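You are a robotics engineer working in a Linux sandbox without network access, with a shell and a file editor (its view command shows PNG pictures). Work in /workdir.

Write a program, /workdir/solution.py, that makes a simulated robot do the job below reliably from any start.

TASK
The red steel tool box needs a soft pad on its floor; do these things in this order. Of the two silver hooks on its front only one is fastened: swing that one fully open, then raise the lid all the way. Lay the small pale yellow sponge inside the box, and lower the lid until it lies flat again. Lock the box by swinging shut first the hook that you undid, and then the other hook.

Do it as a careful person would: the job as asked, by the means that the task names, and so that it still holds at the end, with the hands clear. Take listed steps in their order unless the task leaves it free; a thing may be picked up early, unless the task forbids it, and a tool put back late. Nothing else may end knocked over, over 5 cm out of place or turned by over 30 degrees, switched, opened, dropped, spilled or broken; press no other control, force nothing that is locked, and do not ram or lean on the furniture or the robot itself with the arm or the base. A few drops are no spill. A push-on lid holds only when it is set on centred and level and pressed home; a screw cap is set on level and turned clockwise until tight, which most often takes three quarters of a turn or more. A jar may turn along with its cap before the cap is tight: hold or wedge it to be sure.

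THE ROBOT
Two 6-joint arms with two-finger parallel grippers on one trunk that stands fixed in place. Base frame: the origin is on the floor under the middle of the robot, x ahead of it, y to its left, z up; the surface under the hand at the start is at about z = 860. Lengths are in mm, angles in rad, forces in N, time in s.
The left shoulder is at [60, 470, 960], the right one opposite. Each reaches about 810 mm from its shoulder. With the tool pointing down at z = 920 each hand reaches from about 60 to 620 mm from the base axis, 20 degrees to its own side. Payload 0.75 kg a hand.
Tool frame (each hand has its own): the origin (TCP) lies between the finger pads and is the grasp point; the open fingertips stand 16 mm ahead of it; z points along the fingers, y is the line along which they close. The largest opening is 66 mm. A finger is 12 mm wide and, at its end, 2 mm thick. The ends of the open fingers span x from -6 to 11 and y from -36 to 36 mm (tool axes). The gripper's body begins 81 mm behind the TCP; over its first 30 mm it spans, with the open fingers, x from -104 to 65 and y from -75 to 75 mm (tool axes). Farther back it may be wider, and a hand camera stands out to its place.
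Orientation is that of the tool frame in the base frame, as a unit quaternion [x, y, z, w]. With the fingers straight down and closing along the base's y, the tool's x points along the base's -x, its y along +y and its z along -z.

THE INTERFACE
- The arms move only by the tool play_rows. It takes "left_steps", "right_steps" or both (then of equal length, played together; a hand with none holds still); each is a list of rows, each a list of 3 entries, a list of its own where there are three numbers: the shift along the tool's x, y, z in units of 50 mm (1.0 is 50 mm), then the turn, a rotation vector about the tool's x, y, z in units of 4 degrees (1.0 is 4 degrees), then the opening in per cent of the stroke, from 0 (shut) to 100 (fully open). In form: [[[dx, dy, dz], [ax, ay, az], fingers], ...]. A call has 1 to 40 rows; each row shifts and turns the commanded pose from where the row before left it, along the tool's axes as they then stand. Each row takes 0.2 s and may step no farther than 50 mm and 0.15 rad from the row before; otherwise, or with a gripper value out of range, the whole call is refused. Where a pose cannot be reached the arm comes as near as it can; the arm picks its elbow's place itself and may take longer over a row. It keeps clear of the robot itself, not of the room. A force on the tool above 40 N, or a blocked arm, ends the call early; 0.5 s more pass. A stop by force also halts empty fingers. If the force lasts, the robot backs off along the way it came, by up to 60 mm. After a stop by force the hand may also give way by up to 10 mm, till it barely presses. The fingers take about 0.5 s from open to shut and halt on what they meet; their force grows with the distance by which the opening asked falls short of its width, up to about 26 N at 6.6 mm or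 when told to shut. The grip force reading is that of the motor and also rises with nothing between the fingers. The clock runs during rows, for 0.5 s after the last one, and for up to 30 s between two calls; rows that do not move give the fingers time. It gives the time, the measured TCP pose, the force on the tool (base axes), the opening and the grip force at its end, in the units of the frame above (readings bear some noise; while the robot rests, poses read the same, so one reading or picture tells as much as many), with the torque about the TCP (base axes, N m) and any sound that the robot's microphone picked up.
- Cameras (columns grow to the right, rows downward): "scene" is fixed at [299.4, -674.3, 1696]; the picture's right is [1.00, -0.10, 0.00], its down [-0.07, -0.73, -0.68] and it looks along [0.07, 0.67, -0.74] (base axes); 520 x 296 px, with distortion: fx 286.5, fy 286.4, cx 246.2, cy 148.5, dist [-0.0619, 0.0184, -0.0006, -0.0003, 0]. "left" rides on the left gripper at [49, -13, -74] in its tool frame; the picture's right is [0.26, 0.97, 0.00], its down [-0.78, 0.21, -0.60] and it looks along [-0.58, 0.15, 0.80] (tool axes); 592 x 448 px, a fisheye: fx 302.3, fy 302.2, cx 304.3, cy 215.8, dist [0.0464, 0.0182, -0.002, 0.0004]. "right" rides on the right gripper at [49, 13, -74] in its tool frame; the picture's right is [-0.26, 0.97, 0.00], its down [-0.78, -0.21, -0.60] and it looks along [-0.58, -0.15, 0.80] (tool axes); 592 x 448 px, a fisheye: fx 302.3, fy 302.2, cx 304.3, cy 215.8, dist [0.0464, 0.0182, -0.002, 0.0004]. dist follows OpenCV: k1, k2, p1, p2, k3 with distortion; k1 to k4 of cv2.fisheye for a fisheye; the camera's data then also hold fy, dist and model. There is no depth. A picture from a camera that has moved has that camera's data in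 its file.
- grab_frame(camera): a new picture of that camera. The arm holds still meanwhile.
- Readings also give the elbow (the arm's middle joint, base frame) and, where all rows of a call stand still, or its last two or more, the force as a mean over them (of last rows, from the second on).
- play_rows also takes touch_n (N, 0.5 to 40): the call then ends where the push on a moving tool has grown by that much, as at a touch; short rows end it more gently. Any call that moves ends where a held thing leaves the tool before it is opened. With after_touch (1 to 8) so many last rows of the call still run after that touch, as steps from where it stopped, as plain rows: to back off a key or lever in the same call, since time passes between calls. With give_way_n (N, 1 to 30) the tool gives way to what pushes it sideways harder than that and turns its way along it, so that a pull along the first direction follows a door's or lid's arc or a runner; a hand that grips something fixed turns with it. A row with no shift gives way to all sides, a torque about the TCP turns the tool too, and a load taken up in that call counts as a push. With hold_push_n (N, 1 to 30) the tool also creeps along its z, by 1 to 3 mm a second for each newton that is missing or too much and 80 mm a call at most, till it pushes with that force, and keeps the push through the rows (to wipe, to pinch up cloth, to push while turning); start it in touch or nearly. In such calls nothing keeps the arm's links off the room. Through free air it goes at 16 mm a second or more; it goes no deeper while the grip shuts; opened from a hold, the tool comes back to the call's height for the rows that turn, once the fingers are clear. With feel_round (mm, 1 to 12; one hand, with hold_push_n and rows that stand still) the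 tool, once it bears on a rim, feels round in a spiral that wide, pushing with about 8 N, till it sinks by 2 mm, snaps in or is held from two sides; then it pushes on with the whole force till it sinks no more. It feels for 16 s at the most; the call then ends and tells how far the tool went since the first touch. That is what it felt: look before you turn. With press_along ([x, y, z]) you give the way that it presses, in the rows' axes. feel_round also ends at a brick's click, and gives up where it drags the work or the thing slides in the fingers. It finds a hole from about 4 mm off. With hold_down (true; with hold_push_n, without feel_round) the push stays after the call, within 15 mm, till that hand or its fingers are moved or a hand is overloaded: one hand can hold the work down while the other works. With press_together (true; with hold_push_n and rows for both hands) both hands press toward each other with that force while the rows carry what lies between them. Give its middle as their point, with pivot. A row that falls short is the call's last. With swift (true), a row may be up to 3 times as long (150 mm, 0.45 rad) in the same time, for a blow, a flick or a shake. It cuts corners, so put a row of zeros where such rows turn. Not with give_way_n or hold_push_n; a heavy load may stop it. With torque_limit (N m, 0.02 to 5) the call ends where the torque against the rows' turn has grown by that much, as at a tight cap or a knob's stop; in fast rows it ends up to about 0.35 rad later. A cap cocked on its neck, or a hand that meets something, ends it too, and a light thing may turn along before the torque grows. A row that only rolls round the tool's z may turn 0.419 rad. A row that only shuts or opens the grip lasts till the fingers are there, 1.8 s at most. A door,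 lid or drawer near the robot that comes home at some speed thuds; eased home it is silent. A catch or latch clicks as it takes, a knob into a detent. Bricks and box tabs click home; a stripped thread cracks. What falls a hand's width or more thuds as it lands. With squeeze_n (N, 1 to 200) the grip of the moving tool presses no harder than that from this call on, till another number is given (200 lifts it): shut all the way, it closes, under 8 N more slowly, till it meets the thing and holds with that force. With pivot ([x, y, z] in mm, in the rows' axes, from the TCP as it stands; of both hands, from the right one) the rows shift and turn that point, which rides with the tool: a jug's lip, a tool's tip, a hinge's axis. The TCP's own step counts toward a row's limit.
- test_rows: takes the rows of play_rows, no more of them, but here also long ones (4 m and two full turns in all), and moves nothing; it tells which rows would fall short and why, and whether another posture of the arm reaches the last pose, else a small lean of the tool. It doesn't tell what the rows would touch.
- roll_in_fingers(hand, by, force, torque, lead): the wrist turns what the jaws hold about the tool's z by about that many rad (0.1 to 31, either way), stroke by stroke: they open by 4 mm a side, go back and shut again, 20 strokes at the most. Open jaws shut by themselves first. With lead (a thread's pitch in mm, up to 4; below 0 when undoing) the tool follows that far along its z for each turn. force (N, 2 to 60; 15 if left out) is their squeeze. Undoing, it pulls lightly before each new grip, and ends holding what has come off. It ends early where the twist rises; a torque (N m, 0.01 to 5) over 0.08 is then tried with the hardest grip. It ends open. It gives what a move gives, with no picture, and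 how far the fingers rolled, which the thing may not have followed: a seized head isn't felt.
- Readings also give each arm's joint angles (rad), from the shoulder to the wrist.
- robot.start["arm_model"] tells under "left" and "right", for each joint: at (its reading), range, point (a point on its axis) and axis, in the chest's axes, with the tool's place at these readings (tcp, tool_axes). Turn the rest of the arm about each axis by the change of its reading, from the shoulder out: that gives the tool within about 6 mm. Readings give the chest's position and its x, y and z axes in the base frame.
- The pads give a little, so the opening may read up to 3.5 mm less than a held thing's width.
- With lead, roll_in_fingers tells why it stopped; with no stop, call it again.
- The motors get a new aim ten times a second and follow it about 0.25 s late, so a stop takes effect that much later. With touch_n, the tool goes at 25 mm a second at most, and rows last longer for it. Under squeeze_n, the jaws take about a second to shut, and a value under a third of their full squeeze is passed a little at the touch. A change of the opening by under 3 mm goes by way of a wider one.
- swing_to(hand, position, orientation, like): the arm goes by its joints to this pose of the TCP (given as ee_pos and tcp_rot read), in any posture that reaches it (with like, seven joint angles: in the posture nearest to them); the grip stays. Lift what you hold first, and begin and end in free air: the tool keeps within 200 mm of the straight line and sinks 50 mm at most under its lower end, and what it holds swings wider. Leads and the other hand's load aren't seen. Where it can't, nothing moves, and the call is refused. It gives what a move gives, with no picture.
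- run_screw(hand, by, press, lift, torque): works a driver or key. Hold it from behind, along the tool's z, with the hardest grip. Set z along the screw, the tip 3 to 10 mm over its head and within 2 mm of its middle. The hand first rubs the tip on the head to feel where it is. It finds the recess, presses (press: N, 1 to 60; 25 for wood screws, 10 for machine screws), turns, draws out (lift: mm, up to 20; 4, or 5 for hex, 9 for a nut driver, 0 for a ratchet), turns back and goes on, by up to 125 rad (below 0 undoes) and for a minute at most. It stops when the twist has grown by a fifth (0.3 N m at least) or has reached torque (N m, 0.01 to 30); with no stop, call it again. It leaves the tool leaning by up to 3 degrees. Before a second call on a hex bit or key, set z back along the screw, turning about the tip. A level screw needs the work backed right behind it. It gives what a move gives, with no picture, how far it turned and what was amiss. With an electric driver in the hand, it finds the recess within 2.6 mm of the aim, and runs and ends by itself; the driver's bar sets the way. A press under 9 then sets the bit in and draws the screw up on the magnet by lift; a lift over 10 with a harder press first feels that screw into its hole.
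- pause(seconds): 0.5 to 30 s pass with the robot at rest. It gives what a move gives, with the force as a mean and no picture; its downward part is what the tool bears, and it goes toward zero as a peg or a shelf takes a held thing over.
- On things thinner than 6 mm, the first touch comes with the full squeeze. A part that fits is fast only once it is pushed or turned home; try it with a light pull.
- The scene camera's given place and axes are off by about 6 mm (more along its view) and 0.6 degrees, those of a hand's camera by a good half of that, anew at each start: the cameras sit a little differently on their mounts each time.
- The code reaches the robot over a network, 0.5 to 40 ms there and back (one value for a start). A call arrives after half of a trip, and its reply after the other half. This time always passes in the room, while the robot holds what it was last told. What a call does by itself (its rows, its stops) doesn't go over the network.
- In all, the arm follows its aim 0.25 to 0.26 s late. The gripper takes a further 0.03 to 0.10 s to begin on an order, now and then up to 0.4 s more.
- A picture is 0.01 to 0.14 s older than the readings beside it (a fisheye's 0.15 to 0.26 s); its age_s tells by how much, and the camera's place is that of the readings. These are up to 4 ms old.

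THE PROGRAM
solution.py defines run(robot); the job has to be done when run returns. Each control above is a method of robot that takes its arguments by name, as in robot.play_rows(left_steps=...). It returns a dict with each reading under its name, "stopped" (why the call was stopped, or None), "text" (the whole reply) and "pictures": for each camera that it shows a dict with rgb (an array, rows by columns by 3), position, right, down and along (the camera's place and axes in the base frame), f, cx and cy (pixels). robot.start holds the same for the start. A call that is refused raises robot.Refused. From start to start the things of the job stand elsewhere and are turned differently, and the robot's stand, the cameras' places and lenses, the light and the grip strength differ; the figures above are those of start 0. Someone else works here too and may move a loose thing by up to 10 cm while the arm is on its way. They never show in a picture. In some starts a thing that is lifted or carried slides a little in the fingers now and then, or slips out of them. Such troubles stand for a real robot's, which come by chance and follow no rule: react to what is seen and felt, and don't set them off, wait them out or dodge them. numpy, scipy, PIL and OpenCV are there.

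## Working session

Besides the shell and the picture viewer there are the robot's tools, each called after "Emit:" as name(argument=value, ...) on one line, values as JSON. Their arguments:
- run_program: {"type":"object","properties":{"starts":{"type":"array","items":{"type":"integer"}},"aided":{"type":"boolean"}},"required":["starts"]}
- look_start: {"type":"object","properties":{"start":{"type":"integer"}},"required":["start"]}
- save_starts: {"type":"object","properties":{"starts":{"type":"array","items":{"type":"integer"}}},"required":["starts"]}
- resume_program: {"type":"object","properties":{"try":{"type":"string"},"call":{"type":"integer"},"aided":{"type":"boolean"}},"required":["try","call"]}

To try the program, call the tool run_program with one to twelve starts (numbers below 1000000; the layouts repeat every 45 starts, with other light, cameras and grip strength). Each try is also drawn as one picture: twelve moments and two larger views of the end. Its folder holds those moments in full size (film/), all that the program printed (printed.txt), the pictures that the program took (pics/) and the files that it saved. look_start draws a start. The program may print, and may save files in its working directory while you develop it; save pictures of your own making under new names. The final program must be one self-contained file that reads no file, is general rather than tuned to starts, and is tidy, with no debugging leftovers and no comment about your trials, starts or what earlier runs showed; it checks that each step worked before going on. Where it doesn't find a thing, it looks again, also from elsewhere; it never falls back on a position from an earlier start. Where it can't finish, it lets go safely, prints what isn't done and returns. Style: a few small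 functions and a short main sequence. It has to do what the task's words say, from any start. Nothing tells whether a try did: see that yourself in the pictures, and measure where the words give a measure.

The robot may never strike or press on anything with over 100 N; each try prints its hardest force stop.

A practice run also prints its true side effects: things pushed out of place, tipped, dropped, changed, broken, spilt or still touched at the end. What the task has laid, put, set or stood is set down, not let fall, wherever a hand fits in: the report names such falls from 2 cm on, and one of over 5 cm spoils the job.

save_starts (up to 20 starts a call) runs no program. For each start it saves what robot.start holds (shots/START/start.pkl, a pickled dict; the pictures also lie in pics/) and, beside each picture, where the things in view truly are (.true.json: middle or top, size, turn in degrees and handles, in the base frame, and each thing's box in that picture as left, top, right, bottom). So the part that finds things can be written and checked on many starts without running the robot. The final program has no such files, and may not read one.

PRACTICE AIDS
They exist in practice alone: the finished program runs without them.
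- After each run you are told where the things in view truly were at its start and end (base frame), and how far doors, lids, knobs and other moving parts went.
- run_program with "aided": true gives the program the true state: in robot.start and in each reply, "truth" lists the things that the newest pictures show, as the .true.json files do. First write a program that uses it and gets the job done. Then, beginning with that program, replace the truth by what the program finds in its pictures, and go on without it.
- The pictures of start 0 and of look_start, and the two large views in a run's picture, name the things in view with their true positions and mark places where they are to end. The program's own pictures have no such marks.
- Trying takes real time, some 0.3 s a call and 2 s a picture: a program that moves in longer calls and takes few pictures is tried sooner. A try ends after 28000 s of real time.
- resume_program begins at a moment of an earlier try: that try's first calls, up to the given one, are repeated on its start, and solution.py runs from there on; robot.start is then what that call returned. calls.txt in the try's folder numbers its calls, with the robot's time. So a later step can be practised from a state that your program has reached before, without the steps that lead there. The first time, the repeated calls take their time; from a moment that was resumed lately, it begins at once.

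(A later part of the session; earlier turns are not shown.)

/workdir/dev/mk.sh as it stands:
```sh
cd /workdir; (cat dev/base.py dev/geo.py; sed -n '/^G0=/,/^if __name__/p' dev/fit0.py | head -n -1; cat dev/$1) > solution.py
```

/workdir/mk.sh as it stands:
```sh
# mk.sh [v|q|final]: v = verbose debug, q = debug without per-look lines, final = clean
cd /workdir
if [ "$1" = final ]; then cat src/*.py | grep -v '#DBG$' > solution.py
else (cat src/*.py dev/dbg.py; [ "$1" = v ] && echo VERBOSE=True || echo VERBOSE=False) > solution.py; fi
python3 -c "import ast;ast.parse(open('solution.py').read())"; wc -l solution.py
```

```bash
cd /workdir && cat src/1_geometry.py src/2_models.py src/3_vision.py
```

```text
"""Unhook and open the red tool box, lay the sponge inside, close the box and hook it again.

Every contact is aimed by fitting a model of the box to a hand camera's picture. Where a part of the
box is out of the arms' reach, the box is slid closer by its handle and put back at the end.
Lengths are in mm and angles in degrees; poses are 4x4 matrices, or arrays of them.
"""
import itertools
from collections import namedtuple

import cv2
import numpy as np
from numpy.linalg import inv, norm
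from scipy.ndimage import map_coordinates
from scipy.optimize import minimize
from scipy.spatial import ConvexHull
from scipy.spatial.transform import Rotation

TABLE = 860


class Trouble(Exception):
    """A step did not have the effect that it should have."""


# ---------------------------------------------------------------- geometry

def shift(*xyz):
    """Translation by a vector, or by three coordinates."""
    v = np.asarray(xyz[0]) if len(xyz) == 1 else np.stack(np.broadcast_arrays(*xyz), -1)
    T = np.tile(np.eye(4), v.shape[:-1] + (1, 1))
    T[..., :3, 3] = v
    return T


def turn(axis, degrees):
    i, j = {"x": (1, 2), "y": (2, 0), "z": (0, 1)}[axis]
    a = np.radians(degrees)
    T = np.tile(np.eye(4), np.shape(a) + (1, 1))
    T[..., i, i], T[..., i, j], T[..., j, i], T[..., j, j] = np.cos(a), -np.sin(a), np.sin(a), np.cos(a)
    return T


def pose(rotation, position=(0, 0, 0)):
    T = shift(position)
    T[..., :3, :3] = rotation
    return T


def spin(degrees):
    """Rotation matrix of a rotation vector."""
    return Rotation.from_rotvec(degrees, degrees=True).as_matrix()


def spin_of(T):
    return Rotation.from_matrix(T[..., :3, :3]).as_rotvec(degrees=True)


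def apply(T, points):
    return np.asarray(points, float) @ np.swapaxes(T[..., :3, :3], -1, -2) + T[..., None, :3, 3]


def unit(v):
    return v / (norm(v, axis=-1, keepdims=True) + 1e-12)


def angle(y, x):
    return np.degrees(np.arctan2(y, x))


def on_table(x, y, yaw):
    return shift(x, y, TABLE) @ turn("z", yaw)


def flat(T):
    """The x, y and yaw of a pose."""
    return np.array([T[0, 3], T[1, 3], angle(T[1, 0], T[0, 0])])


def combinations(*values):
    """Every combination of the values, as one column for each argument."""
    return np.array(list(itertools.product(*values)), float).T[..., None]


class Solid:
    """A convex solid, with the colour that it has in pictures."""

    def __init__(self, points, colour=None):
        hull = ConvexHull(points)
        self.points, self.colour = hull.points[hull.vertices], colour
        self.planes = np.unique(hull.equations.round(5), axis=0)

    def gap(self, points):
        return (points @ self.planes[:, :3].T + self.planes[:, 3]).max(-1)

    def ray_lengths(self, eye, rays):
        slopes = rays @ self.planes[:, :3].T
        lengths = -(self.planes[:, :3] @ eye + self.planes[:, 3]) / np.where(abs(slopes) < 1e-9, 1e-9, slopes)
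        entry = np.where(slopes < 0, lengths, 0).max(1)
        return np.where(entry < np.where(slopes >= 0, lengths, np.inf).min(1), entry, np.inf)

    def outline(self, eye, spacing):
        """Points along the outline as seen from the eye, and the outline's direction there."""
        gaps = self.planes[:, :3] @ eye + self.planes[:, 3]
        if gaps.max() < 1:
            return np.zeros((0, 3)), np.zeros((0, 3))
        ahead, sights = -self.planes[gaps.argmax(), :3], self.points - eye
        ring = self.points[ConvexHull(sights @ across(ahead).T / (sights @ ahead)[:, None]).vertices]
        sides = np.roll(ring, -1, 0) - ring
        counts = (norm(sides, axis=1) / spacing + 0.7).astype(int)
        side = np.repeat(np.arange(len(ring)), counts)
        along = np.concatenate([(np.arange(n) + 0.5) / max(n, 1) for n in counts])
        return ring[side] + sides[side] * along[:, None], unit(sides[side])


def across(direction):
    first = unit(np.cross(direction, [0.3, 0.5, 0.8]))
    return np.array([first, np.cross(unit(direction), first)])


def block(x, y, z, colour=None, rounding=0):
    signs = np.array(list(itertools.product((-1, 1), repeat=3)))
    corners = np.array(list(itertools.product(x, y, z))) - rounding * signs
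    return Solid(np.concatenate([corners + rounding * signs * unit(d) for d in signs[1:] + 1]), colour)


def rod(start, end, radius, colour):
    t = np.arange(12) * np.pi / 6
    ring = radius * np.column_stack([np.cos(t), np.sin(t)]) @ across(np.subtract(end, start))
    return Solid(np.concatenate([ring + start, ring + end]), colour)


# ---------------------------------------------------------------- the things
# Box frame: origin under the middle of the box, x from its left hook to its right one, y to its back.

LID_OPEN, HOOK_OPEN = 105, 60
HOOK_X, HOOK_Z, PIN_Y, PIN_Z, HANDLE_Z = (-120, 120), 85, -114.3, 140.8, 200.5
TAB = block((7.5, 11), (-125, -109), (44, 63), "metal")
DISC = rod((0, -109, 0), (0, -103.2, 0), 12, "metal")
HOOK = [block((5.6, 13), (-109, -103.2), (0, 67.4), "metal"),
        block((-12, 13), (-109, -103.2), (60.6, 68.4), "metal"), TAB]
SHELL = block((-200, 200), (-100, 100), (0, 167), "red", 6)
BODY = block((-200, 200), (-100, 100), (0, 122), "red", 6)
LID = block((-200, 200), (-100, 100), (118, 167), "red", 6)
LID_FITTINGS = ([rod((-48, 0, HANDLE_Z), (48, 0, HANDLE_Z), 4.3, "metal")]
                + [block((x - 13, x + 13), (-9, 9), (167, 209), "unknown") for x in (-60, 60)]
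                + [rod((x, -115.2, PIN_Z), (x, -113.4, PIN_Z), 5.9, "metal") for x in HOOK_X]
                + [rod((x, -114, PIN_Z), (x, -100, PIN_Z), 3.3, "metal") for x in HOOK_X])
SPONGE = block((-32.5, 32.5), (-22.5, 22.5), (0, 28), "yellow", 5)


def lid_frame(degrees):
    return shift(0, 102, 120) @ turn("x", -np.asarray(degrees)) @ shift(0, -102, -120)


def hook_frame(index, degrees):
    return shift(HOOK_X[index], 0, HOOK_Z) @ turn("y", degrees)


class Box:
    """What is known of the box; a hook whose angle is not known has None."""

    def __init__(self, place, lid, hooks):
        self.pose, self.lid, self.hooks = place, lid, hooks

    def parts(self):
        lid = lid_frame(self.lid)
        parts = [(BODY, np.eye(4)), (LID, lid)] if self.lid else [(SHELL, lid)]
        parts += [(solid, lid) for solid in LID_FITTINGS]
        for index, degrees in enumerate(self.hooks):
            solids = [DISC] if degrees is None else [DISC] + HOOK
            parts += [(solid, hook_frame(index, degrees or 0)) for solid in solids]
        return parts


# ---------------------------------------------------------------- the hand, in the tool frame

STROKE = 66
FINGER = [Solid([(-2, -1.5, 17), (11, -1.5, 17), (11, 3, 17), (-2, 3, 17), (-28, 0, -60), (-28, 32, -60),
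                 (-10, -1, -10), (19, -1, -25), (19, 19, -25), (25, 0, -60), (25, 32, -60)], "unknown"),
          Solid([(x, y, z) for x, z in ((18, -33), (26, -42), (31, -50), (31, -58), (26, -85), (-25, -85), (-22, -40))
                 for y in (0, 34)], "unknown")]
FINGER_EDGES = [((-0.57, -0.33, 15.15), (-17.52, 4.1, -35), 14), ((1.4, -0.33, 15.15), (5.3, -0.33, 15.15), 4),
                ((9.53, 1.3, 14), (16.75, 15.1, -20), 14)]
HAND_BALLS = np.array(  # x, y, z, radius: the finger roots, the rail, the two cameras and the wrist
    [(x, y, -50, 4) for x in (-14, 18) for y in (-18, 18)] + [(x, y, -22, 0) for x in (-9, 13) for y in (-12, 12)]
    + [(x, y, -95, 15) for x in (-15, 10) for y in range(-62, 63, 25)]
    + [(52, -13, -80, 14), (52, 13, -80, 14), (-88, 0, -120, 28), (-50, 0, -120, 18)]
    + [(-5, 0, z, 36) for z in (-140, -170, -200)], float)


def finger_frames(opening):
    return [np.diag([1, side, 1, 1.0]) @ shift(0, opening / 2, 0) for side in (1, -1)]


def camera_mount(side):
    axes = [[0.256 * side, -0.7753, -0.5773], [0.9667, 0.2055 * side, 0.1527 * side], [0, -0.5971, 0.8022]]
    return pose(Rotation.from_matrix(axes).as_matrix(), (49, -13 * side, -74))


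# ---------------------------------------------------------------- pictures

class View:
    """A picture, the pose of its camera, and the fingers that stand in it."""

    def __init__(self, picture, camera=None, fingers=()):
        self.picture, self.fingers = picture, list(fingers)
        axes = np.column_stack([picture["right"], picture["down"], picture["along"]])
        self.camera = pose(Rotation.from_matrix(axes).as_matrix(), picture["position"]) if camera is None else camera
        self.fisheye = picture["model"] == "fisheye"
        self.lens = [*picture["dist"][:4 if self.fisheye else 2][::-1], 1]
        self.focal, self.centre = [picture["f"], picture["fy"]], [picture["cx"], picture["cy"]]
        self.rgb = cv2.GaussianBlur(picture["rgb"].astype(np.float32), (0, 0), 0.6)
        red, green, blue = cv2.split(self.rgb)
        self.redness = (red - green - abs(green - blue)) / (red + 20)
        self.yellowness = (green - blue - 0.5 * abs(red - green)) / (green + 20)

    def project(self, points):
        """Pixels of points that are given in the camera's frame."""
        radius = norm(points[..., :2], axis=-1, keepdims=True) + 1e-9
        t = np.arctan2(radius, points[..., 2:])
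        t = t if self.fisheye else np.tan(np.minimum(t, 1))
        return points[..., :2] / radius * t * np.polyval(self.lens, t * t) * self.focal + self.centre

    def rays(self, pixels):
        xy = (pixels - self.centre) / self.focal
        radius = t = norm(xy, axis=-1, keepdims=True) + 1e-9
        for _ in range(6):
            t = radius / np.polyval(self.lens, t * t)
        t = t if self.fisheye else np.arctan(t)
        return np.concatenate([xy / radius * np.sin(t), np.cos(t)], -1)

    def pixels(self, points):
        return self.project(apply(inv(self.camera), points))

    def on_plane(self, pixels, height):
        rays = self.rays(pixels) @ self.camera[:3, :3].T
        return self.camera[:3, 3] + rays * (height - self.camera[2, 3]) / np.minimum(rays[..., 2:], -1e-3)

    def shows(self, pixels):
        """Which pixels lie in the picture and clear of the fingers."""
        shown = (pixels > 4).all(-1) & (pixels < np.array(self.rgb.shape[1::-1]) - 5).all(-1)
        if self.fingers:
            shown &= (first_hits(self.fingers, self.rays(pixels.reshape(-1, 2))) < 0).reshape(shown.shape)
        return shown

    def normals(self, points, directions):
        tangents = unit(self.project(points + 0.1 * directions) - self.project(points))
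        return tangents[:, ::-1] * [1, -1]


def sample(image, pixels):
    return map_coordinates(image, [pixels[..., 1], pixels[..., 0]], order=1, mode="nearest")


def first_hits(parts, rays):
    """For each ray from the camera, the index of the part that it meets first, or -1."""
    lengths = np.array([solid.ray_lengths(inv(T)[:3, 3], rays @ T[:3, :3]) for solid, T in parts])
    return np.where(np.isfinite(lengths.min(0)), lengths.argmin(0), -1)


def find_steps(image, fine_image, pixels, normals, reach):
    """Where the image drops along each normal, and by how much; the fine image places the drop exactly."""
    offsets = np.arange(-reach - 2, reach + 2.1, 0.5)
    line = pixels[:, None] + offsets[:, None] * normals[:, None]
    coarse, fine, offsets = sample(image, line), sample(fine_image, line), offsets[3:-3]
    drops, slopes = coarse[:, :-6] - coarse[:, 6:], fine[:, 2:-4] - fine[:, 4:-2]
    best = np.argmax(np.minimum(drops, 0.3) * (1 - 0.5 * (offsets / reach) ** 2) + 0.2 * drops, 1)
    near = np.clip(best[:, None] + np.arange(-4, 5), 0, len(offsets) - 1)
    weights = np.maximum(np.take_along_axis(slopes, near, 1), 1e-3) ** 2
    found = pixels + normals * np.average(offsets[near], 1, weights)[:, None]
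    return found, drops[np.arange(len(best)), best]


def fit_edges(view, edges, images, least_step, spread, centre, reaches):
    """The small motion about a centre that lays a model's edges on the picture's, and which edges then agree."""
    def motion(x):
        return pose(spin(x[3:]), centre + x[:3]) @ shift(-centre)

    def misses(x):
        return ((view.project(apply(motion(x), points)) - found) * normals).sum(1)

    x, stiffness, agree = np.zeros(6), np.repeat(spread, 3) ** -2.0, np.zeros(0, bool)
    for reach in reaches:
        points, normals = edges(motion(x), reach)
        if len(points) < 10:
            continue
        found, steps = find_steps(*images, view.project(points), normals, reach)
        points, scale = apply(inv(motion(x)), points), max(reach / 4, 0.8)
        for _ in range(4):
            miss = misses(x)
            slopes = np.array([misses(x + 0.01 * e) - miss for e in np.eye(6)]) / 0.01
            weighted = slopes * (steps > least_step) / (9 * (scale ** 2 + miss ** 2))
            x = x - np.linalg.solve(weighted @ slopes.T + np.diag(stiffness), weighted @ miss + stiffness * x)
        agree = (steps > least_step) & (abs(misses(x)) < 1.5)
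    return motion(x), agree


def fit_mount(view, mount):
    """The true place of a hand camera, from the edges of the open fingers in its picture."""
    def edges(motion, _):
        points, normals = [], []
        for frame, (start, end, count) in itertools.product(finger_frames(STROKE), FINGER_EDGES):
            T, line = motion @ inv(mount) @ frame, np.linspace(start, end, count + 1)[1:]
            inner = np.column_stack([np.full(count, 3), np.ones(count), np.minimum(line[:, 2] - 3, 12)])
            line, inner = apply(T, line), apply(T, inner)
            normal = view.normals(line, unit(line[-1] - line[0]))
            outward = ((view.project(line) - view.project(inner)) * normal).sum(1, keepdims=True)
            points, normals = points + [line], normals + [normal * np.sign(outward)]
        return np.concatenate(points), np.concatenate(normals)

    grey = view.rgb.mean(2)
    motion, agree = fit_edges(view, edges, (-0.3 * np.log(grey + 25), -grey), 0.09, (4, 0.3), np.zeros(3),
                              (25, 15, 8, 5, 3, 3))
    return mount @ inv(motion), agree.mean()


def fit_box(view, box, spread, centre, reaches):
    """The pose of the box near the one expected, and which of its visible edges agree with the picture."""
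    expected = inv(view.camera) @ box.pose

    def edges(motion, reach):
        parts = [(solid, motion @ expected @ T) for solid, T in box.parts()]
        outlines = [(i, T, *solid.outline(inv(T)[:3, 3], 6 if solid.colour == "red" else 2))
                    for i, (solid, T) in enumerate(parts)
                    if solid.colour == "red" or solid.colour == "metal" and reach < 10]
        owners = np.concatenate([np.full(len(p), i) for i, _, p, _ in outlines])
        points = np.concatenate([apply(T, p) for _, T, p, _ in outlines])
        normals = view.normals(points, np.concatenate([d @ T[:3, :3].T for _, T, _, d in outlines]))
        pixels, scene = view.project(points), parts + view.fingers
        colours = np.array([solid.colour for solid, _ in scene] + ["none"])
        inner, rim, beside, outer = [first_hits(scene, view.rays(pixels + d * normals)) for d in (-2, -0.3, 0.3, 2)]
        red = colours[owners] == "red"
        backdrop = np.where(red, "none", "red")
        clean = ((rim == owners) & (colours[inner] == colours[owners]) & (colours[beside] == backdrop)
                 & (colours[outer] == backdrop) & view.shows(pixels))
        return points[clean], (normals * np.where(red, 1, -1)[:, None])[clean]

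    images = view.redness, view.rgb[..., 0] - view.rgb[..., 1]
    motion, agree = fit_edges(view, edges, images, 0.12, spread, centre, reaches)
    return view.camera @ motion @ expected, agree


def blobs(mask, least_area):
    """The convex outlines of a mask's patches, the largest first, each with its pixels."""
    count, labels, stats, _ = cv2.connectedComponentsWithStats(
        cv2.morphologyEx(mask.astype(np.uint8), cv2.MORPH_OPEN, np.ones((3, 3), np.uint8)))
    for label in sorted(range(1, count), key=lambda i: -stats[i, cv2.CC_STAT_AREA]):
        if stats[label, cv2.CC_STAT_AREA] >= least_area:
            pixels = np.argwhere(labels == label)[:, ::-1].astype(np.float32)
            yield cv2.convexHull(np.concatenate([pixels + d for d in np.float32([[.5, 0], [-.5, 0], [0, .5], [0, -.5]])])), pixels


def match_outline(view, points, outline, yaws=(0, 60, 120)):
    """Where on the table a thing must stand to have this outline, and how well it fills it (0 to 1)."""
    def misfit(x):
        hull = cv2.convexHull(view.pixels(apply(on_table(*x), points)).astype(np.float32))
        shared = cv2.intersectConvexConvex(hull, outline)[0]
        return -shared / (cv2.contourArea(hull) + cv2.contourArea(outline) - shared)

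    middle = view.on_plane((outline.min(0) + outline.max(0)) / 2, TABLE + points[:, 2].mean())[0]
    starts = [[*middle[:2], yaw] + np.diag([0, 15, 15, 15])[:, 1:] for yaw in yaws]
    best = min((minimize(misfit, s[0], method="Nelder-Mead", options={"initial_simplex": s, "xatol": 0.5, "fatol": 0.01})
                for s in starts), key=lambda result: result.fun)
    return on_table(*best.x), -best.fun


def find_box(view, lid, yaws):
    """A rough pose of the box with its lid at this angle, and how sure that is."""
    points = np.concatenate([BODY.points, apply(lid_frame(lid), LID.points)])
    patches = list(blobs(view.redness > 0.2, 60))
    outlines = [cv2.convexHull(np.concatenate([p[0] for p in patches[:n]])) for n in (1, 2)[:len(patches)]]
    return max((match_outline(view, points, o, yaws) for o in outlines), key=lambda m: m[1], default=(None, 0))


def find_sponge(view):
    """The pose of the patch that is most like the sponge, and how sure that is."""
    matches = []
    for least in (0.09, 0.13):
        for outline, pixels in blobs(view.yellowness > least, 30):
            middle = view.on_plane(pixels.mean(0), TABLE + 14)
            distance = norm(middle - view.camera[:3, 3])
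            size = np.sqrt(len(pixels)) * distance / view.focal[0]
            if 35 < size < 90 and norm(middle[:2]) < 800 and view.shows(outline[:, 0]).all():
                place, fill = match_outline(view, SPONGE.points, outline)
                shades = sample(view.rgb[..., 1], pixels)
                pallor = np.percentile(shades, 40) / np.percentile(view.rgb[..., 1], 80)
                solidity = len(pixels) / cv2.contourArea(outline)
                matches.append((place, fill * solidity * min(pallor / 1.2, 1)))
    return max(matches, key=lambda m: m[1], default=(None, 0))


def metal_share(view, box, points):
    """For each set of points in the box's frame, the share that does not look red."""
    pixels = view.pixels(apply(box.pose, points))
    shown = view.shows(pixels)
    metal = np.clip((0.3 - sample(view.redness, pixels)) / 0.15, 0, 1)
    return (metal * shown).sum(-1) / np.maximum(shown.sum(-1), 0.6 * shown.shape[-1])


def front_evidence(views, box):
    """Positive where the hooks' discs are seen on what is taken for the front, negative where they are missing."""
    discs = [(x + dx, -108, HOOK_Z + dz) for x in HOOK_X for dx in (-6, 0, 6) for dz in (-6, 0, 6)]
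    evidence = 0
    for view in views:
        facing = -unit(apply(inv(box.pose), [view.camera[:3, 3]])[0] - discs[13])[1]
        evidence += max(facing - 0.15, 0) * view.shows(view.pixels(apply(box.pose, discs))).mean() * (
            metal_share(view, box, discs) - 0.35)
    return evidence


def hook_angle(view, box, index):
    """The angle at which the hook's arm and nose stand out best from the red around them."""
    def strips(arm, nose):
        return ([(x, -107, z) for x in arm for z in range(16, 44, 2)]
                + [(x, -107, z) for x in range(-11, 6, 2) for z in nose])

    angles = np.arange(-6, HOOK_OPEN + 6.1, 0.5)
    frames = hook_frame(index, angles)
    contrast = (metal_share(view, box, apply(frames, strips((6.5, 9.3, 12), (64.5, 67))))
                - metal_share(view, box, apply(frames, strips((-1, 1.5, 17, 19.5), (73,)))))
    if contrast.max() < 0.4:
        return None
    return float(np.average(angles, weights=np.maximum(contrast - 0.85 * contrast.max(), 0)))


def table_edge(views, box):
    """The x of the table's near edge: the first long straight step in colour between the box and the robot."""
    xs = np.arange(apply(box.pose, SHELL.points)[:, 0].min(), 100, -3)
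    grid = np.stack(np.broadcast_arrays(xs[:, None], box.pose[1, 3] + np.arange(-500, 500, 10), TABLE), -1)
    strengths = []
    for view in views:
        pixels = view.pixels(grid)
        shown = view.shows(pixels) & (sample(view.redness, pixels) < 0.2)
        shades = np.stack([np.log(sample(channel, pixels) + 20) for channel in cv2.split(view.rgb)], -1)
        steps, valid = shades[4:] - shades[:-4], shown[4:] & shown[:-4]
        strengths.append([norm(np.median(s[v], 0)) if v.sum() > 20 else 0 for s, v in zip(steps, valid)])
    strengths = np.sort(strengths, 0)[-2]
    print('edge',[(int(x),round(float(v),2)) for x,v in zip(xs[2:-2],strengths) if v>0.1][::2]) #DBG
    if strengths.max() < 0.15:
        raise Trouble("the table's edge was not seen")
    return xs[2:-2][np.argmax(strengths > max(0.15, strengths.max() / 2))] - 5
```

```bash
cd /workdir && cat src/4_arm.py src/5_plans.py
```

```text
# ---------------------------------------------------------------- the arms

UPPER_ARM, FOREARM, HAND_LENGTH = 305.9, 300, 199.7
JOINT_LOW, JOINT_HIGH = np.array([[-175, -92, 0, -175, 0, -175], [175, 81, 166, 175, 126, 175]])
JOINT_STEPS = np.array([3, 2.5, 3, 6, 5, 7])


def links(side, joints):
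    """Frames at the elbow, the wrist and the tool; side is 1 for the left arm and -1 for the right one."""
    waist, shoulder, elbow, roll, pitch, twist = np.moveaxis(joints, -1, 0)
    E = shift(60, 470 * side, 960) @ turn("z", waist) @ turn("y", shoulder) @ shift(0, 0, UPPER_ARM)
    W = E @ turn("y", elbow) @ shift(0, 0, FOREARM)
    return E, W, W @ turn("z", roll) @ turn("y", pitch) @ turn("z", twist) @ shift(0, 0, HAND_LENGTH)


def joints_for(side, tool):
    """The joint angles for a pose of the tool, and the wrist's distance from the shoulder."""
    x, y, z = np.moveaxis(tool[..., :3, 3] - HAND_LENGTH * tool[..., :3, 2] - [60, 470 * side, 960], -1, 0)
    reach = norm([x, y, z], axis=0)
    bend = np.arccos(np.clip((reach ** 2 - UPPER_ARM ** 2 - FOREARM ** 2) / (2 * UPPER_ARM * FOREARM), -1, 1))
    shoulder = angle(np.hypot(x, y), z) - angle(FOREARM * np.sin(bend), UPPER_ARM + FOREARM * np.cos(bend))
    hand = turn("y", -shoulder - np.degrees(bend)) @ turn("z", -angle(y, x)) @ tool
    return np.stack([angle(y, x), shoulder, np.degrees(bend), angle(hand[..., 1, 2], hand[..., 0, 2]),
                     angle(norm(hand[..., :2, 2], axis=-1), hand[..., 2, 2]),
                     angle(hand[..., 2, 1], -hand[..., 2, 0])], -1), reach


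def softness(side, joints):
    """How far each joint sags under the arm's weight, and how far friction holds it back."""
    level = turn("z", -joints[0])
    upper, fore, hand = [(level @ T)[:2, 2] for T in links(side, joints)]
    load, twist = 0.89 * upper[0] + 0.32 * fore[0] + 0.23 * hand[0], -0.54 * fore[0] * hand[1]
    sag = [0, 0.43 + load, 0.21 + 0.14 * fore[0] + 0.12 * hand[0], twist, 0.1, 0]
    return np.array(sag), np.array([0.21, 0.6 + 0.57 * abs(load), 0.51, 0.13 + abs(twist), 0.26, 0.23])


def between(start, end, step, turn_step):
    """Poses on the straight way from start to end, no more than a step apart."""
    rotation, offset = spin_of(inv(start) @ end), end[:3, 3] - start[:3, 3]
    count = int(max(norm(offset) / step, norm(rotation) / turn_step)) + 1
    t = np.arange(1, count + 1)[:, None] / count
    return pose(start[:3, :3] @ spin(t * rotation), start[:3, 3] + t * offset)


def eased(postures):
    """The same way, begun and ended slowly."""
    count = len(postures) + 3
    speeds = np.minimum(np.minimum(np.arange(count) + 1.5, np.arange(count, 0, -1)), 5)
    stations = np.cumsum(speeds) / speeds.sum() * (len(postures) - 1)
    return np.array([np.interp(stations, range(len(postures)), joint) for joint in postures.T]).T


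class Arm:
    """One arm. Its poses are those of the true hand, which sits a little askew to the readings."""

    def __init__(self, robot, name):
        self.robot, self.name, self.side = robot, name, 1 if name == "left" else -1
        self.skew, self.mount, self.opening = np.eye(4), camera_mount(self.side), STROKE
        self.note(robot.start)
        self.aim, self.heading = self.reading, np.zeros(6)

    def note(self, reply):
        rotation = Rotation.from_quat(reply[self.name + "_tcp_rot"]).as_matrix()
        self.reading, self.width = pose(rotation, reply[self.name + "_ee_pos"]), reply[self.name + "_gripper_width"]

    @property
    def pose(self):
        return self.reading @ self.skew

    def view(self):
        picture = self.robot.grab_frame(camera=self.name)["pictures"][self.name]
        fingers = [(solid, inv(self.mount) @ T) for T in finger_frames(self.width) for solid in FINGER]
        return View(picture, self.pose @ self.mount, fingers)

    def play(self, aims, **options):
        """Send the aims as rows, and one more that stands still."""
        for first in range(0, len(aims), 39):
            part = np.array([self.aim, *aims[first:first + 39]])
            steps = inv(part[:-1]) @ part[1:]
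            rows = [[(step[:3, 3] / 50).tolist(), (spin_of(step) / 4).tolist(), 100 * self.opening / STROKE]
                    for step in [*steps, np.eye(4)]]
            reply = self.robot.play_rows(**{self.name + "_steps": rows}, **options)
            self.note(reply)
            self.aim = self.reading if reply["stopped"] else part[-1]
            if reply["stopped"]:
                raise Trouble(f"the {self.name} arm was stopped: {reply['stopped']}")

    def follow(self, postures):
        """Go through the postures, aiming each joint beyond its sag and its friction."""
        last, aims = joints_for(self.side, self.reading)[0], [self.aim]
        for joints in eased(np.array([last, *postures])):
            self.heading, last = np.clip(self.heading + (joints - last) / 0.08, -1, 1), joints
            sag, friction = softness(self.side, joints)
            aim = links(self.side, np.clip(joints - sag + friction * self.heading, JOINT_LOW, JOINT_HIGH))[2]
            aims += list(between(aims[-1], aim, 45, 8))
        self.play(aims[1:])

    def move(self, poses, step=8):
        """Go through the poses in straight lines, by a step a row."""
        poses = np.concatenate([[self.pose], np.reshape(poses, (-1, 4, 4))])
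        way = np.concatenate([between(a, b, step, min(step / 3, 4)) for a, b in zip(poses, poses[1:])])
        self.follow(joints_for(self.side, way @ inv(self.skew))[0])

    def travel(self, goal, height):
        """Go to a pose by the joints, with the shoulder drawn back so that the hand passes above a height."""
        ends = joints_for(self.side, np.array([self.reading, goal @ inv(self.skew)]))[0]
        raised = np.linspace(*ends, 12)[:, None] - np.arange(0, 60, 2)[:, None] * np.eye(6)[1]
        lowest = apply(links(self.side, raised)[2], [*HAND_BALLS[:, :3], (0, 0, 0)])[..., 2].min(-1) - 20
        route = [ends[0], *raised[np.arange(12), np.minimum(lowest, height).argmax(1)], ends[1]]
        self.follow(np.concatenate([np.linspace(a, b, int(abs((b - a) / JOINT_STEPS).max()) + 2)[1:]
                                    for a, b in zip(route, route[1:])]))

    def grip(self, opening, force=200):
        self.opening = opening
        self.play([self.aim] * (5 if force < 200 else 2), squeeze_n=force)
        return self.width


# ---------------------------------------------------------------- plans
# A plan offers many paths of the tool in the box's frame, each from a pose clear of the work and back to one.

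Plan = namedtuple("Plan", "paths dislike lid")
FLOOR = 3
DOWN = turn("y", 180)
WALLS = [block((x - 2, x + 2), (-100, 100), (0, 120)) for x in (-198, 198)] + [
    block((-200, 200), (y - 2, y + 2), (0, 120)) for y in (-98, 98)]
LID_OBSTACLES = [block((-200, 200), (-100, 100), (118, 167)), block((-66, 66), (-3, 3), (160, 203))]


def make_plan(work, dislike, lid, stand_off):
    before, after = shift(0, 0, -np.broadcast_to(stand_off, 2))
    paths = np.concatenate([work[:, :1] @ before, work, work[:, -1:] @ after], 1)
    return Plan(paths, dislike.ravel(), np.pad(np.broadcast_to(lid, work.shape[1]), 1, "edge"))


def hook_plan(index, start, goal, overrun=4):
    """The shut fingertips push the hook's tab round its arc; on opening they first pass in front of the pin."""
    sense = np.sign(goal - start)
    angles = np.linspace(start - 12 * sense, goal + overrun * sense, 9)
    shut, opened, outward, roll = combinations((-20, 0, 15, 30, 45), (-20, 0, 15, 25, 35), (6, 10, 15, 22, 35, 50, 65),
                                               range(-45, 46, 15))
    along = shut + (opened - shut) * angles / HOOK_OPEN
    hand = turn("y", along) @ turn("x", outward) @ turn("z", 90 + roll) @ DOWN
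    depth = np.interp(angles, (35, 50), (-119.5, -114)) if sense > 0 else np.full(9, -112)
    skin = np.array([(u * (5 + 0.27 * d) - 0.06 * d, v * (1.8 + 0.39 * d), -d)
                     for d in range(0, 16) for u in (-1, 0, 1) for v in (-1, 0, 1) if u or v])
    skin = apply(turn("y", -angles) @ hand, skin)
    y = depth - skin[..., 1].max(-1)
    z = 50 + 8 * np.maximum(np.sin(np.radians(angles - along)) * -sense, 0)
    over_tab = (skin[..., 1] + y[..., None] > -125) & (abs(skin[..., 2] + z[..., None] - 53.5) < 9.5)
    x = 9.25 - sense * (1.75 + np.where(over_tab, sense * skin[..., 0], 0).max(-1))
    tips = hook_frame(index, angles) @ shift(x, y, z) @ turn("y", -angles)
    dislike = (roll / 120) ** 2 + ((shut - opened) / 100) ** 2 + ((opened - 20) / 100) ** 2 + ((outward - 40) / 150) ** 2
    return make_plan(tips @ hand @ shift(-4.4, 0, -15.2), dislike, 0, 45)


def handle_grip(about, along, flip):
    return turn("x", about) @ turn("y", along) @ turn("z", flip) @ DOWN @ shift(-2.5, 0, -2)


def slide_plan(offset):
    about, along, flip = combinations(range(-50, 51, 10), range(-50, 51, 10), (0, 180))
    grip = shift(offset, 0, HANDLE_Z) @ handle_grip(about, along, flip)
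    return make_plan(np.repeat(grip, 2, 1), (about ** 2 + along ** 2) / 150 ** 2, 0, 60)


def lid_plan(start, goal):
    """The handle, or a pin of the lid, is pinched so that it can swivel between the fingers."""
    angles = np.linspace(start, goal, 15)
    share = angles / LID_OPEN

    def carried(x, y, z):
        return shift((lid_frame(angles) @ shift(x, y, z))[..., :3, 3])

    shut, raised, along, flip = combinations((-40, -25, -10), (-55, -65, -75), (-45, -30, -15, 0, 15, 30, 45), (0, 180))
    by_handle = carried(0 * flip, 0, HANDLE_Z) @ handle_grip(shut + (raised - shut) * share, along, flip)
    x, shut, raised = combinations(HOOK_X, (45, 60), (50, 60, 70))
    by_pin = (carried(x, PIN_Y, PIN_Z) @ turn("x", shut + (raised - shut) * share) @ turn("z", 90) @ DOWN
              @ shift(-3.5, 0, -7))
    dislike = np.concatenate([(along / 150) ** 2, ((raised - shut) / 80) ** 2])
    return make_plan(np.concatenate([by_handle, by_pin]), dislike, angles, 55)


def sponge_plan(sponge):
    """The sponge, at this pose in the box's frame, is gripped across its width and set down level."""
    lean, flip, x, swivel = combinations(range(-36, 37, 12), (0, 180), range(-100, 101, 25), range(-60, 61, 20))
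    grip = shift(0, 0, 18) @ turn("y", lean) @ turn("z", flip) @ DOWN @ shift(-3, 0, -5)
    pick, lay = sponge @ grip, shift(x, 0, FLOOR) @ turn("z", angle(sponge[1, 0], sponge[0, 0]) + swivel) @ grip
    above_pick, above_lay = [shift(0, 0, 110) @ T @ shift(0, 0, -50) for T in (pick, lay)]
    way = [pick, halfway(pick, above_pick), above_pick, halfway(above_pick, above_lay), above_lay,
           halfway(lay, above_lay), lay, halfway(lay, above_lay), above_lay]
    dislike = (lean / 120) ** 2 + (x / 400) ** 2 + (swivel / 300) ** 2
    return make_plan(np.concatenate(way, 1), dislike, LID_OPEN, (70, 0))


def halfway(first, second):
    return pose(first[..., :3, :3], (first[..., :3, 3] + second[..., :3, 3]) / 2)


def crowding(points, radii, lid, wanted):
    """How far balls in the box's frame fall short of the gap wanted to the box and the table."""
    on_lid = apply(inv(lid_frame(lid)), points)
    gaps = [solid.gap(points) for solid in WALLS] + [solid.gap(on_lid) for solid in LID_OBSTACLES] + [points[..., 2]]
    return (np.maximum(1 - (np.min(gaps, 0) - radii) / wanted, 0) ** 2).max(1).sum(-1) * 2


def strains(side, place, plan):
    """How hard each path is for an arm, with the box at this place: 0 is easy, and about 1 is the limit."""
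    joints, reach = joints_for(side, place @ plan.paths)
    margins = np.minimum(joints - JOINT_LOW - [0, 0, 0, 0, 14, 0], JOINT_HIGH - joints).min(1)
    strain = (plan.dislike + (np.maximum(reach.max(1) - 500, 0) / 78) ** 2 + 99 * (reach.max(1) > 592)
              + (np.maximum(1 - margins / 14, 0) ** 2).sum(-1) * 1.5
              + 99 * (abs(np.diff(joints, axis=1)).max((1, 2)) > 100))
    able = strain < 5
    elbow, wrist, _ = [(inv(place) @ T)[..., None, :3, 3] for T in links(side, joints[able])]
    forearm = wrist + (elbow - wrist) * np.linspace(0.2, 1, 5)[:, None]
    strain[able] += (crowding(apply(plan.paths[able], HAND_BALLS[:, :3]), HAND_BALLS[:, 3], plan.lid, 13)
                     + crowding(forearm, 35, plan.lid, 30))
    return strain


def easiest(place, plan):
    """The least strain of any path, with that arm's side and the path."""
    table = np.array([strains(side, place, plan) for side in (1, -1)])
    arm, path = np.unravel_index(table.argmin(), table.shape)
    return table.min(), (1, -1)[arm], plan.paths[path]


def clear_track(home, sponge, edge, swivel):
    """Corners (x, y, yaw) of the way along which the box may slide: past the sponge, to the table's edge, along it."""
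    x, y, yaw = home
    near, away = min(edge + 105, x), np.sign(y - sponge[1, 3])
    for aside in y + away * np.r_[0, 25:200:10]:
        corners = np.array([home, (x, aside, yaw), (near, aside, yaw + swivel),
                            (near - 20, away * max(away * aside, 310), yaw + swivel)])
        places = on_table(*np.linspace(corners[1], corners[2], 8).T)
        if SHELL.gap(apply(inv(places), [sponge[:3, 3] + [0, 0, 14]])).min() > 65:
            break
    return corners


def point_on(track, station):
    return np.array([np.interp(station, range(len(track)), column) for column in track.T])


def choose_stations(track, hook_plans, sponge):
    """The strain with the best stations on the track, the one for the hooks and the one for the lid and sponge."""
    stations = np.r_[0, 1.25:2:0.25, 2:3.01:0.125]
    points = np.array([point_on(track, station) for station in stations])
    hooks, lid = np.full((2, len(stations)), np.inf)
    for i, place in enumerate(on_table(*points.T)):
        if SHELL.gap(apply(inv(place), [(60, y, 900) for y in (-470, 470)])).min() > 125:
            hooks[i] = max(easiest(place, plan)[0] for plan in hook_plans)
            lid[i] = max(easiest(place, plan)[0] for plan in (lid_plan(0, LID_OPEN), sponge_plan(inv(place) @ sponge)))
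    gaps = norm(points[:, None, :2] - points[:, :2], axis=-1)
    effort = 0.15 * (gaps > 0) + gaps / 1500
    total = (hooks + effort[0] / 2)[:, None] + (lid + effort[0] / 2) + effort
    i, j = np.unravel_index(total.argmin(), total.shape)
    return max(hooks[i], lid[j]), stations[i], stations[j]
```

```bash
cd /workdir && cat src/6_job.py
```

```text
# ---------------------------------------------------------------- the job

class Job:
    """The two arms, what is known of the box and the sponge, and the steps of the work."""

    def __init__(self, robot):
        self.robot, self.arms = robot, {1: Arm(robot, "left"), -1: Arm(robot, "right")}
        self.box = self.sponge = self.track = self.stations = None
        self.station, self.busy = 0, list(self.arms.values())
        for arm in self.arms.values():
            arm.mount, arm.mount_quality = fit_mount(View(robot.start["pictures"][arm.name]), arm.mount)
            print('mount', arm.name, arm.mount[:3, 3].round(1), round(arm.mount_quality, 2)) #DBG

    # ------------------------------------------------------------ seeing

    def register(self, arm, view, spread=(10, 1.5), yaw=None):
        """Fit the box to an arm's picture. The box stands level, so what tilt is left is the hand's own."""
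        seen, agree = fit_box(view, self.box, spread, inv(arm.mount)[:3, 3], (50, 30, 15, 8, 5, 3, 3))
        dbg_look(self, arm, view, seen, agree) #DBG
        if agree.sum() < 40 or agree.mean() < 0.55:
            raise Trouble(f"the {arm.name} camera does not show the box where it was expected")
        tcp = shift(arm.pose[:3, 3])
        levelled = tcp @ turn("z", flat(seen)[2] if yaw is None else yaw) @ pose(seen[:3, :3].T) @ inv(tcp)
        self.box.pose, arm.skew = levelled @ seen, inv(arm.reading) @ levelled @ arm.pose
        view.camera = arm.pose @ arm.mount
        return view

    def look(self, arm):
        return self.register(arm, arm.view())

    def survey(self):
        """Find the box, its lid and the sponge anew with all three cameras."""
        self.park()
        scene = View(self.robot.grab_frame(camera="scene")["pictures"]["scene"])
        views = [scene] + [arm.view() for arm in self.arms.values()]
        first = self.box is None
        lids, yaws = ([0], (0, 60, 120)) if first else ([0, LID_OPEN], [flat(self.box.pose)[2]])
        place, fill, lid = max(((*find_box(view, lid, yaws), lid) for view in views for lid in lids), key=lambda m: m[1])
        if fill < 0.6:
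            raise Trouble("the box was not found")
        box = Box(place, lid, [None, None] if first else self.box.hooks)
        seen, agree = fit_box(scene, box, (25, 1.5), apply(inv(scene.camera), [place[:3, 3]])[0], (15, 8, 5, 3, 3))
        if agree.sum() > 100 and agree.mean() > 0.5:
            box.pose = on_table(*flat(seen))
        self.box, yaw = box, flat(box.pose)[2]
        print('survey', round(fill, 2), lid, flat(box.pose).round(1), agree.mean().round(2)) #DBG
        for arm, view in zip(self.arms.values(), views[1:]):
            self.register(arm, view, (25, 4), yaw)
        turned = Box(box.pose @ turn("z", 180), 0, box.hooks)
        if first: print('front', front_evidence(views[1:], box), front_evidence(views[1:], turned)) #DBG
        if first and front_evidence(views[1:], turned) > front_evidence(views[1:], box):
            self.box = turned
        sponge, sureness = max(map(find_sponge, views), key=lambda m: m[1])
        self.sponge = sponge if sureness > 0.65 else None
        print('sponge', sureness, None if sponge is None else flat(sponge).round()) #DBG
        return views

    def measure_hook(self, arm, index):
        view, self.box.hooks[index] = arm.view(), None
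        for _ in range(2):
            self.box.hooks[index] = hook_angle(self.register(arm, view), self.box, index)
        print('hook', index, self.box.hooks[index]) #DBG
        if self.box.hooks[index] is None:
            raise Trouble("a hook could not be made out")
        return self.box.hooks[index]

    # ------------------------------------------------------------ getting there

    def travel(self, arm, goal):
        arm.travel(goal, TABLE + (355 if self.box and self.box.lid else 255))

    def park(self, but=None):
        for arm in [arm for arm in self.busy if arm is not but]:
            self.travel(arm, shift(190, 380 * arm.side, 1270) @ turn("z", -45 * arm.side) @ turn("y", 152))
            arm.grip(STROKE)
            self.busy.remove(arm)

    def choose(self, plan, places=None):
        """The arm and the path that suit a plan best; the other arm goes out of the way."""
        strain, side, path = easiest(self.box.pose if places is None else places, plan)
        print('plan', side, round(strain, 2), joints_for(side, (self.box.pose if places is None else places) @ path)[1].max().round(), path[1, :3, 2].round(2), path[-2, :3, 2].round(2)) #DBG
        if strain > 4:
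            raise Trouble("no arm can reach the work")
        self.park(but=self.arms[side])
        self.busy = [self.arms[side]]
        return self.arms[side], path

    def home_in(self, arm, target, tolerance=1.5):
        """Move to a pose in the box's frame, and look and correct until the hand is there."""
        for _ in range(3):
            arm.move(self.box.pose @ target, 6)
            self.look(arm)
            print('   off', ((inv(self.box.pose) @ arm.pose)[:3, 3] - target[:3, 3]).round(1)) #DBG
            if norm((inv(self.box.pose @ target) @ arm.pose)[:3, 3]) < tolerance:
                return

    def approach(self, plan, opening, places=None):
        arm, path = self.choose(plan, places)
        arm.grip(opening)
        self.travel(arm, self.box.pose @ path[0])
        self.look(arm)
        return arm, path

    def pinch(self, arm, path, opening, tolerance):
        """Go on from the path's first pose and take hold of the handle or the pin."""
        arm.grip(opening)
        self.home_in(arm, path[1] @ shift(0, 0, -28), tolerance)
        arm.move(self.box.pose @ path[1], 5)
        width = arm.grip(0)
        print('pinch', width, ((inv(self.box.pose) @ arm.pose)[:3, 3] - path[1, :3, 3]).round(1)) #DBG
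        if not 2.5 < width < 15:
            raise Trouble("the fingers shut on nothing that they should hold")

    def carry(self, arm, poses, step):
        """Take what the fingers hold through the poses; after a stop, go on as long as it is still held."""
        held = arm.width
        for attempt in range(3):
            try:
                arm.move(poses, step)
                break
            except Trouble as trouble:
                print('carry', trouble) #DBG
                if attempt == 2 or arm.width < held / 2:
                    raise
                poses = poses[min(norm((poses - arm.pose)[:, :3, 3], axis=1).argmin() + 1, len(poses) - 1):]
        print('carried', arm.width, (arm.pose - poses[-1])[:3, 3].round(1)) #DBG
        if arm.width < held / 2:
            raise Trouble("the fingers lost their hold")

    def withdraw(self, arm, opening, target):
        arm.grip(opening)
        arm.move(target)
        arm.grip(STROKE)

    # ------------------------------------------------------------ the steps

    def prepare(self):
        """Find everything, and choose where the box has to stand for the hooks and for the lid."""
        self.box = None
        views = self.survey()
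        if self.sponge is None:
            raise Trouble("the sponge was not found")
        edge, options = table_edge(views, self.box), []
        hook_plans = [hook_plan(index, *way) for index in (0, 1) for way in ((0, HOOK_OPEN), (HOOK_OPEN, 0))]
        for swivel in (0, 12, 24):
            track = clear_track(flat(self.box.pose), self.sponge, edge, swivel)
            options.append((*choose_stations(track, hook_plans, self.sponge), track))
            if options[-1][0] < 0.8:
                break
        strain, *self.stations, self.track = min(options, key=lambda option: option[0])
        print('track', edge, self.track.round().tolist(), round(strain, 2), self.stations) #DBG

    def slide(self, goal):
        """Slide the box by its handle; gripped beside its middle, it turns on the way."""
        for _ in range(3):
            x, y, yaw = flat(inv(self.box.pose) @ on_table(*goal))
            if np.hypot(x, y) < 18:
                return
            offset = np.clip(np.radians(yaw) * 110 ** 2 * y / (y ** 2 + 50 ** 2 + x ** 2), -30, 30)
            motion = shift(x, y, 0) @ turn("z", np.degrees(offset * y / 110 ** 2))
            arm, path = self.approach(slide_plan(offset), STROKE, self.box.pose @ np.array([np.eye(4)] * 2 + [motion] * 2))
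            self.pinch(arm, path, 40, 4)
            before = self.box.pose #DBG
            self.box.pose = shift(0, 0, self.box.pose[2, 3] - TABLE) @ on_table(*goal[:2], flat(self.box.pose @ motion)[2])
            beyond = shift(8 * unit((self.box.pose @ path[1] - arm.pose)[:3, 3]))
            self.carry(arm, np.array([beyond @ self.box.pose @ path[1], self.box.pose @ path[1]]), 10)
            self.withdraw(arm, 40, self.box.pose @ path[-1])
            self.register(arm, arm.view(), (15, 6))
            print('slid', np.round([x, y, yaw]), 'offset', round(offset), 'got', flat(inv(before) @ self.box.pose).round(1)) #DBG
        raise Trouble("the box does not slide to where it should")

    def go_to(self, station):
        """Slide the box along its track, corner by corner."""
        while self.station != station:
            corner = np.floor(self.station) + 1 if station > self.station else np.ceil(self.station) - 1
            stop = np.clip(corner, *sorted((self.station, station)))
            self.slide(point_on(self.track, stop))
            self.station = stop

    def fastened_hook(self):
        self.go_to(self.stations[0])
        for index in (0, 1):
            arm, _ = self.approach(hook_plan(index, *((0, HOOK_OPEN), (HOOK_OPEN, 0))[index]), 0)
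            self.measure_hook(arm, index)
        return int(np.argmin(self.box.hooks))

    def swing_hook(self, index, goal):
        self.go_to(self.stations[0])
        for overrun in (4, 7, 10):
            start = self.box.hooks[index]
            start = HOOK_OPEN - goal if start is None else start
            arm, path = self.approach(hook_plan(index, start, goal, overrun), 0)
            self.home_in(arm, path[1] @ shift(0, 0, -14))
            self.box.hooks[index] = None
            arm.move(self.box.pose @ path[1:-1], 4)
            print('pushed', ((inv(self.box.pose) @ arm.pose)[:3, 3] - path[-2, :3, 3]).round(1)) #DBG
            arm.move(self.box.pose @ np.array([path[-3], path[-1]]))
            if abs(self.measure_hook(arm, index) - goal) < 2.5:
                self.box.hooks[index] = goal
                return
        raise Trouble("the hook did not swing all the way")

    def swing_lid(self, goal):
        if self.box.lid == goal:
            return
        self.go_to(self.stations[1])
        arm, path = self.approach(lid_plan(self.box.lid, goal), STROKE)
        self.pinch(arm, path, 26, 1.5)
        self.carry(arm, self.box.pose @ path[2:-1], 8)
        self.box.lid = goal
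        self.withdraw(arm, 26, self.box.pose @ path[-1])
        self.look(arm)

    def lay_sponge(self):
        for _ in range(4):
            if self.sponge is None:
                self.survey()
            if self.sponge is None:
                raise Trouble("the sponge was not found")
            arm, path = self.choose(sponge_plan(inv(self.box.pose) @ self.sponge))
            path = self.box.pose @ path
            arm.grip(STROKE)
            self.travel(arm, path[0])
            expected, (seen, sureness) = self.sponge, find_sponge(arm.view())
            self.sponge = seen if sureness > 0.7 else None
            print('sponge', sureness, None if seen is None else flat(inv(expected) @ seen).round()) #DBG
            if self.sponge is not None:
                x, y, yaw = flat(inv(expected) @ seen)
                yaw = (yaw + 90) % 180 - 90
                if np.hypot(x, y) < 20 and abs(yaw) < 15:
                    break
        else:
            raise Trouble("the sponge could not be pinned down")
        path[:3] = expected @ shift(x, y, 0) @ turn("z", yaw) @ inv(expected) @ path[:3]
        arm.move(path[:2], 6)
        self.sponge = None
        width = arm.grip(0, 12)
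        print('width', width) #DBG
        if not 20 < width < 55:
            raise Trouble("the fingers missed the sponge")
        self.carry(arm, path[2:8], 10)
        self.withdraw(arm, STROKE, path[8:])
        seen, sureness = find_sponge(self.look(arm))
        print('laid', sureness, None if seen is None else flat(inv(self.box.pose) @ seen).round()) #DBG
        if sureness < 0.5 or SHELL.gap(apply(inv(self.box.pose) @ seen, [(0, 0, 80)]))[0] > 0:
            raise Trouble("the sponge is not seen in the box")

    # ------------------------------------------------------------ setbacks

    def let_go(self):
        for arm in self.busy:
            if self.box and arm.pose[2, 3] < TABLE + 340:
                self.withdraw(arm, max(arm.opening, min(arm.width + 20, STROKE)), arm.pose @ shift(0, 0, -45))

    def persist(self, step, *arguments):
        """Do a step; after a setback let go, find everything anew and try again."""
        for attempt in range(4):
            try:
                if attempt:
                    self.let_go()
                    self.survey()
                print('==', step.__name__, arguments) #DBG
                return step(*arguments)
            except Trouble as trouble:
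                print(f"{step.__name__}: {trouble}")
        raise Trouble(f"gave up at {step.__name__}")


def run(robot):
    job = Job(robot)
    dbg_start(job) #DBG
    try:
        job.persist(job.prepare)
        first = job.persist(job.fastened_hook)
        job.persist(job.swing_hook, first, HOOK_OPEN)
        job.persist(job.swing_lid, LID_OPEN)
        job.persist(job.lay_sponge)
        job.persist(job.swing_lid, 0)
        job.persist(job.swing_hook, first, 0)
        job.persist(job.swing_hook, 1 - first, 0)
        job.persist(job.go_to, 0)
    except Trouble as trouble:
        print(trouble)
        job.let_go()
    job.park()
```

```bash
cd /workdir && bash mk.sh v
```

```text
1020 solution.py
```

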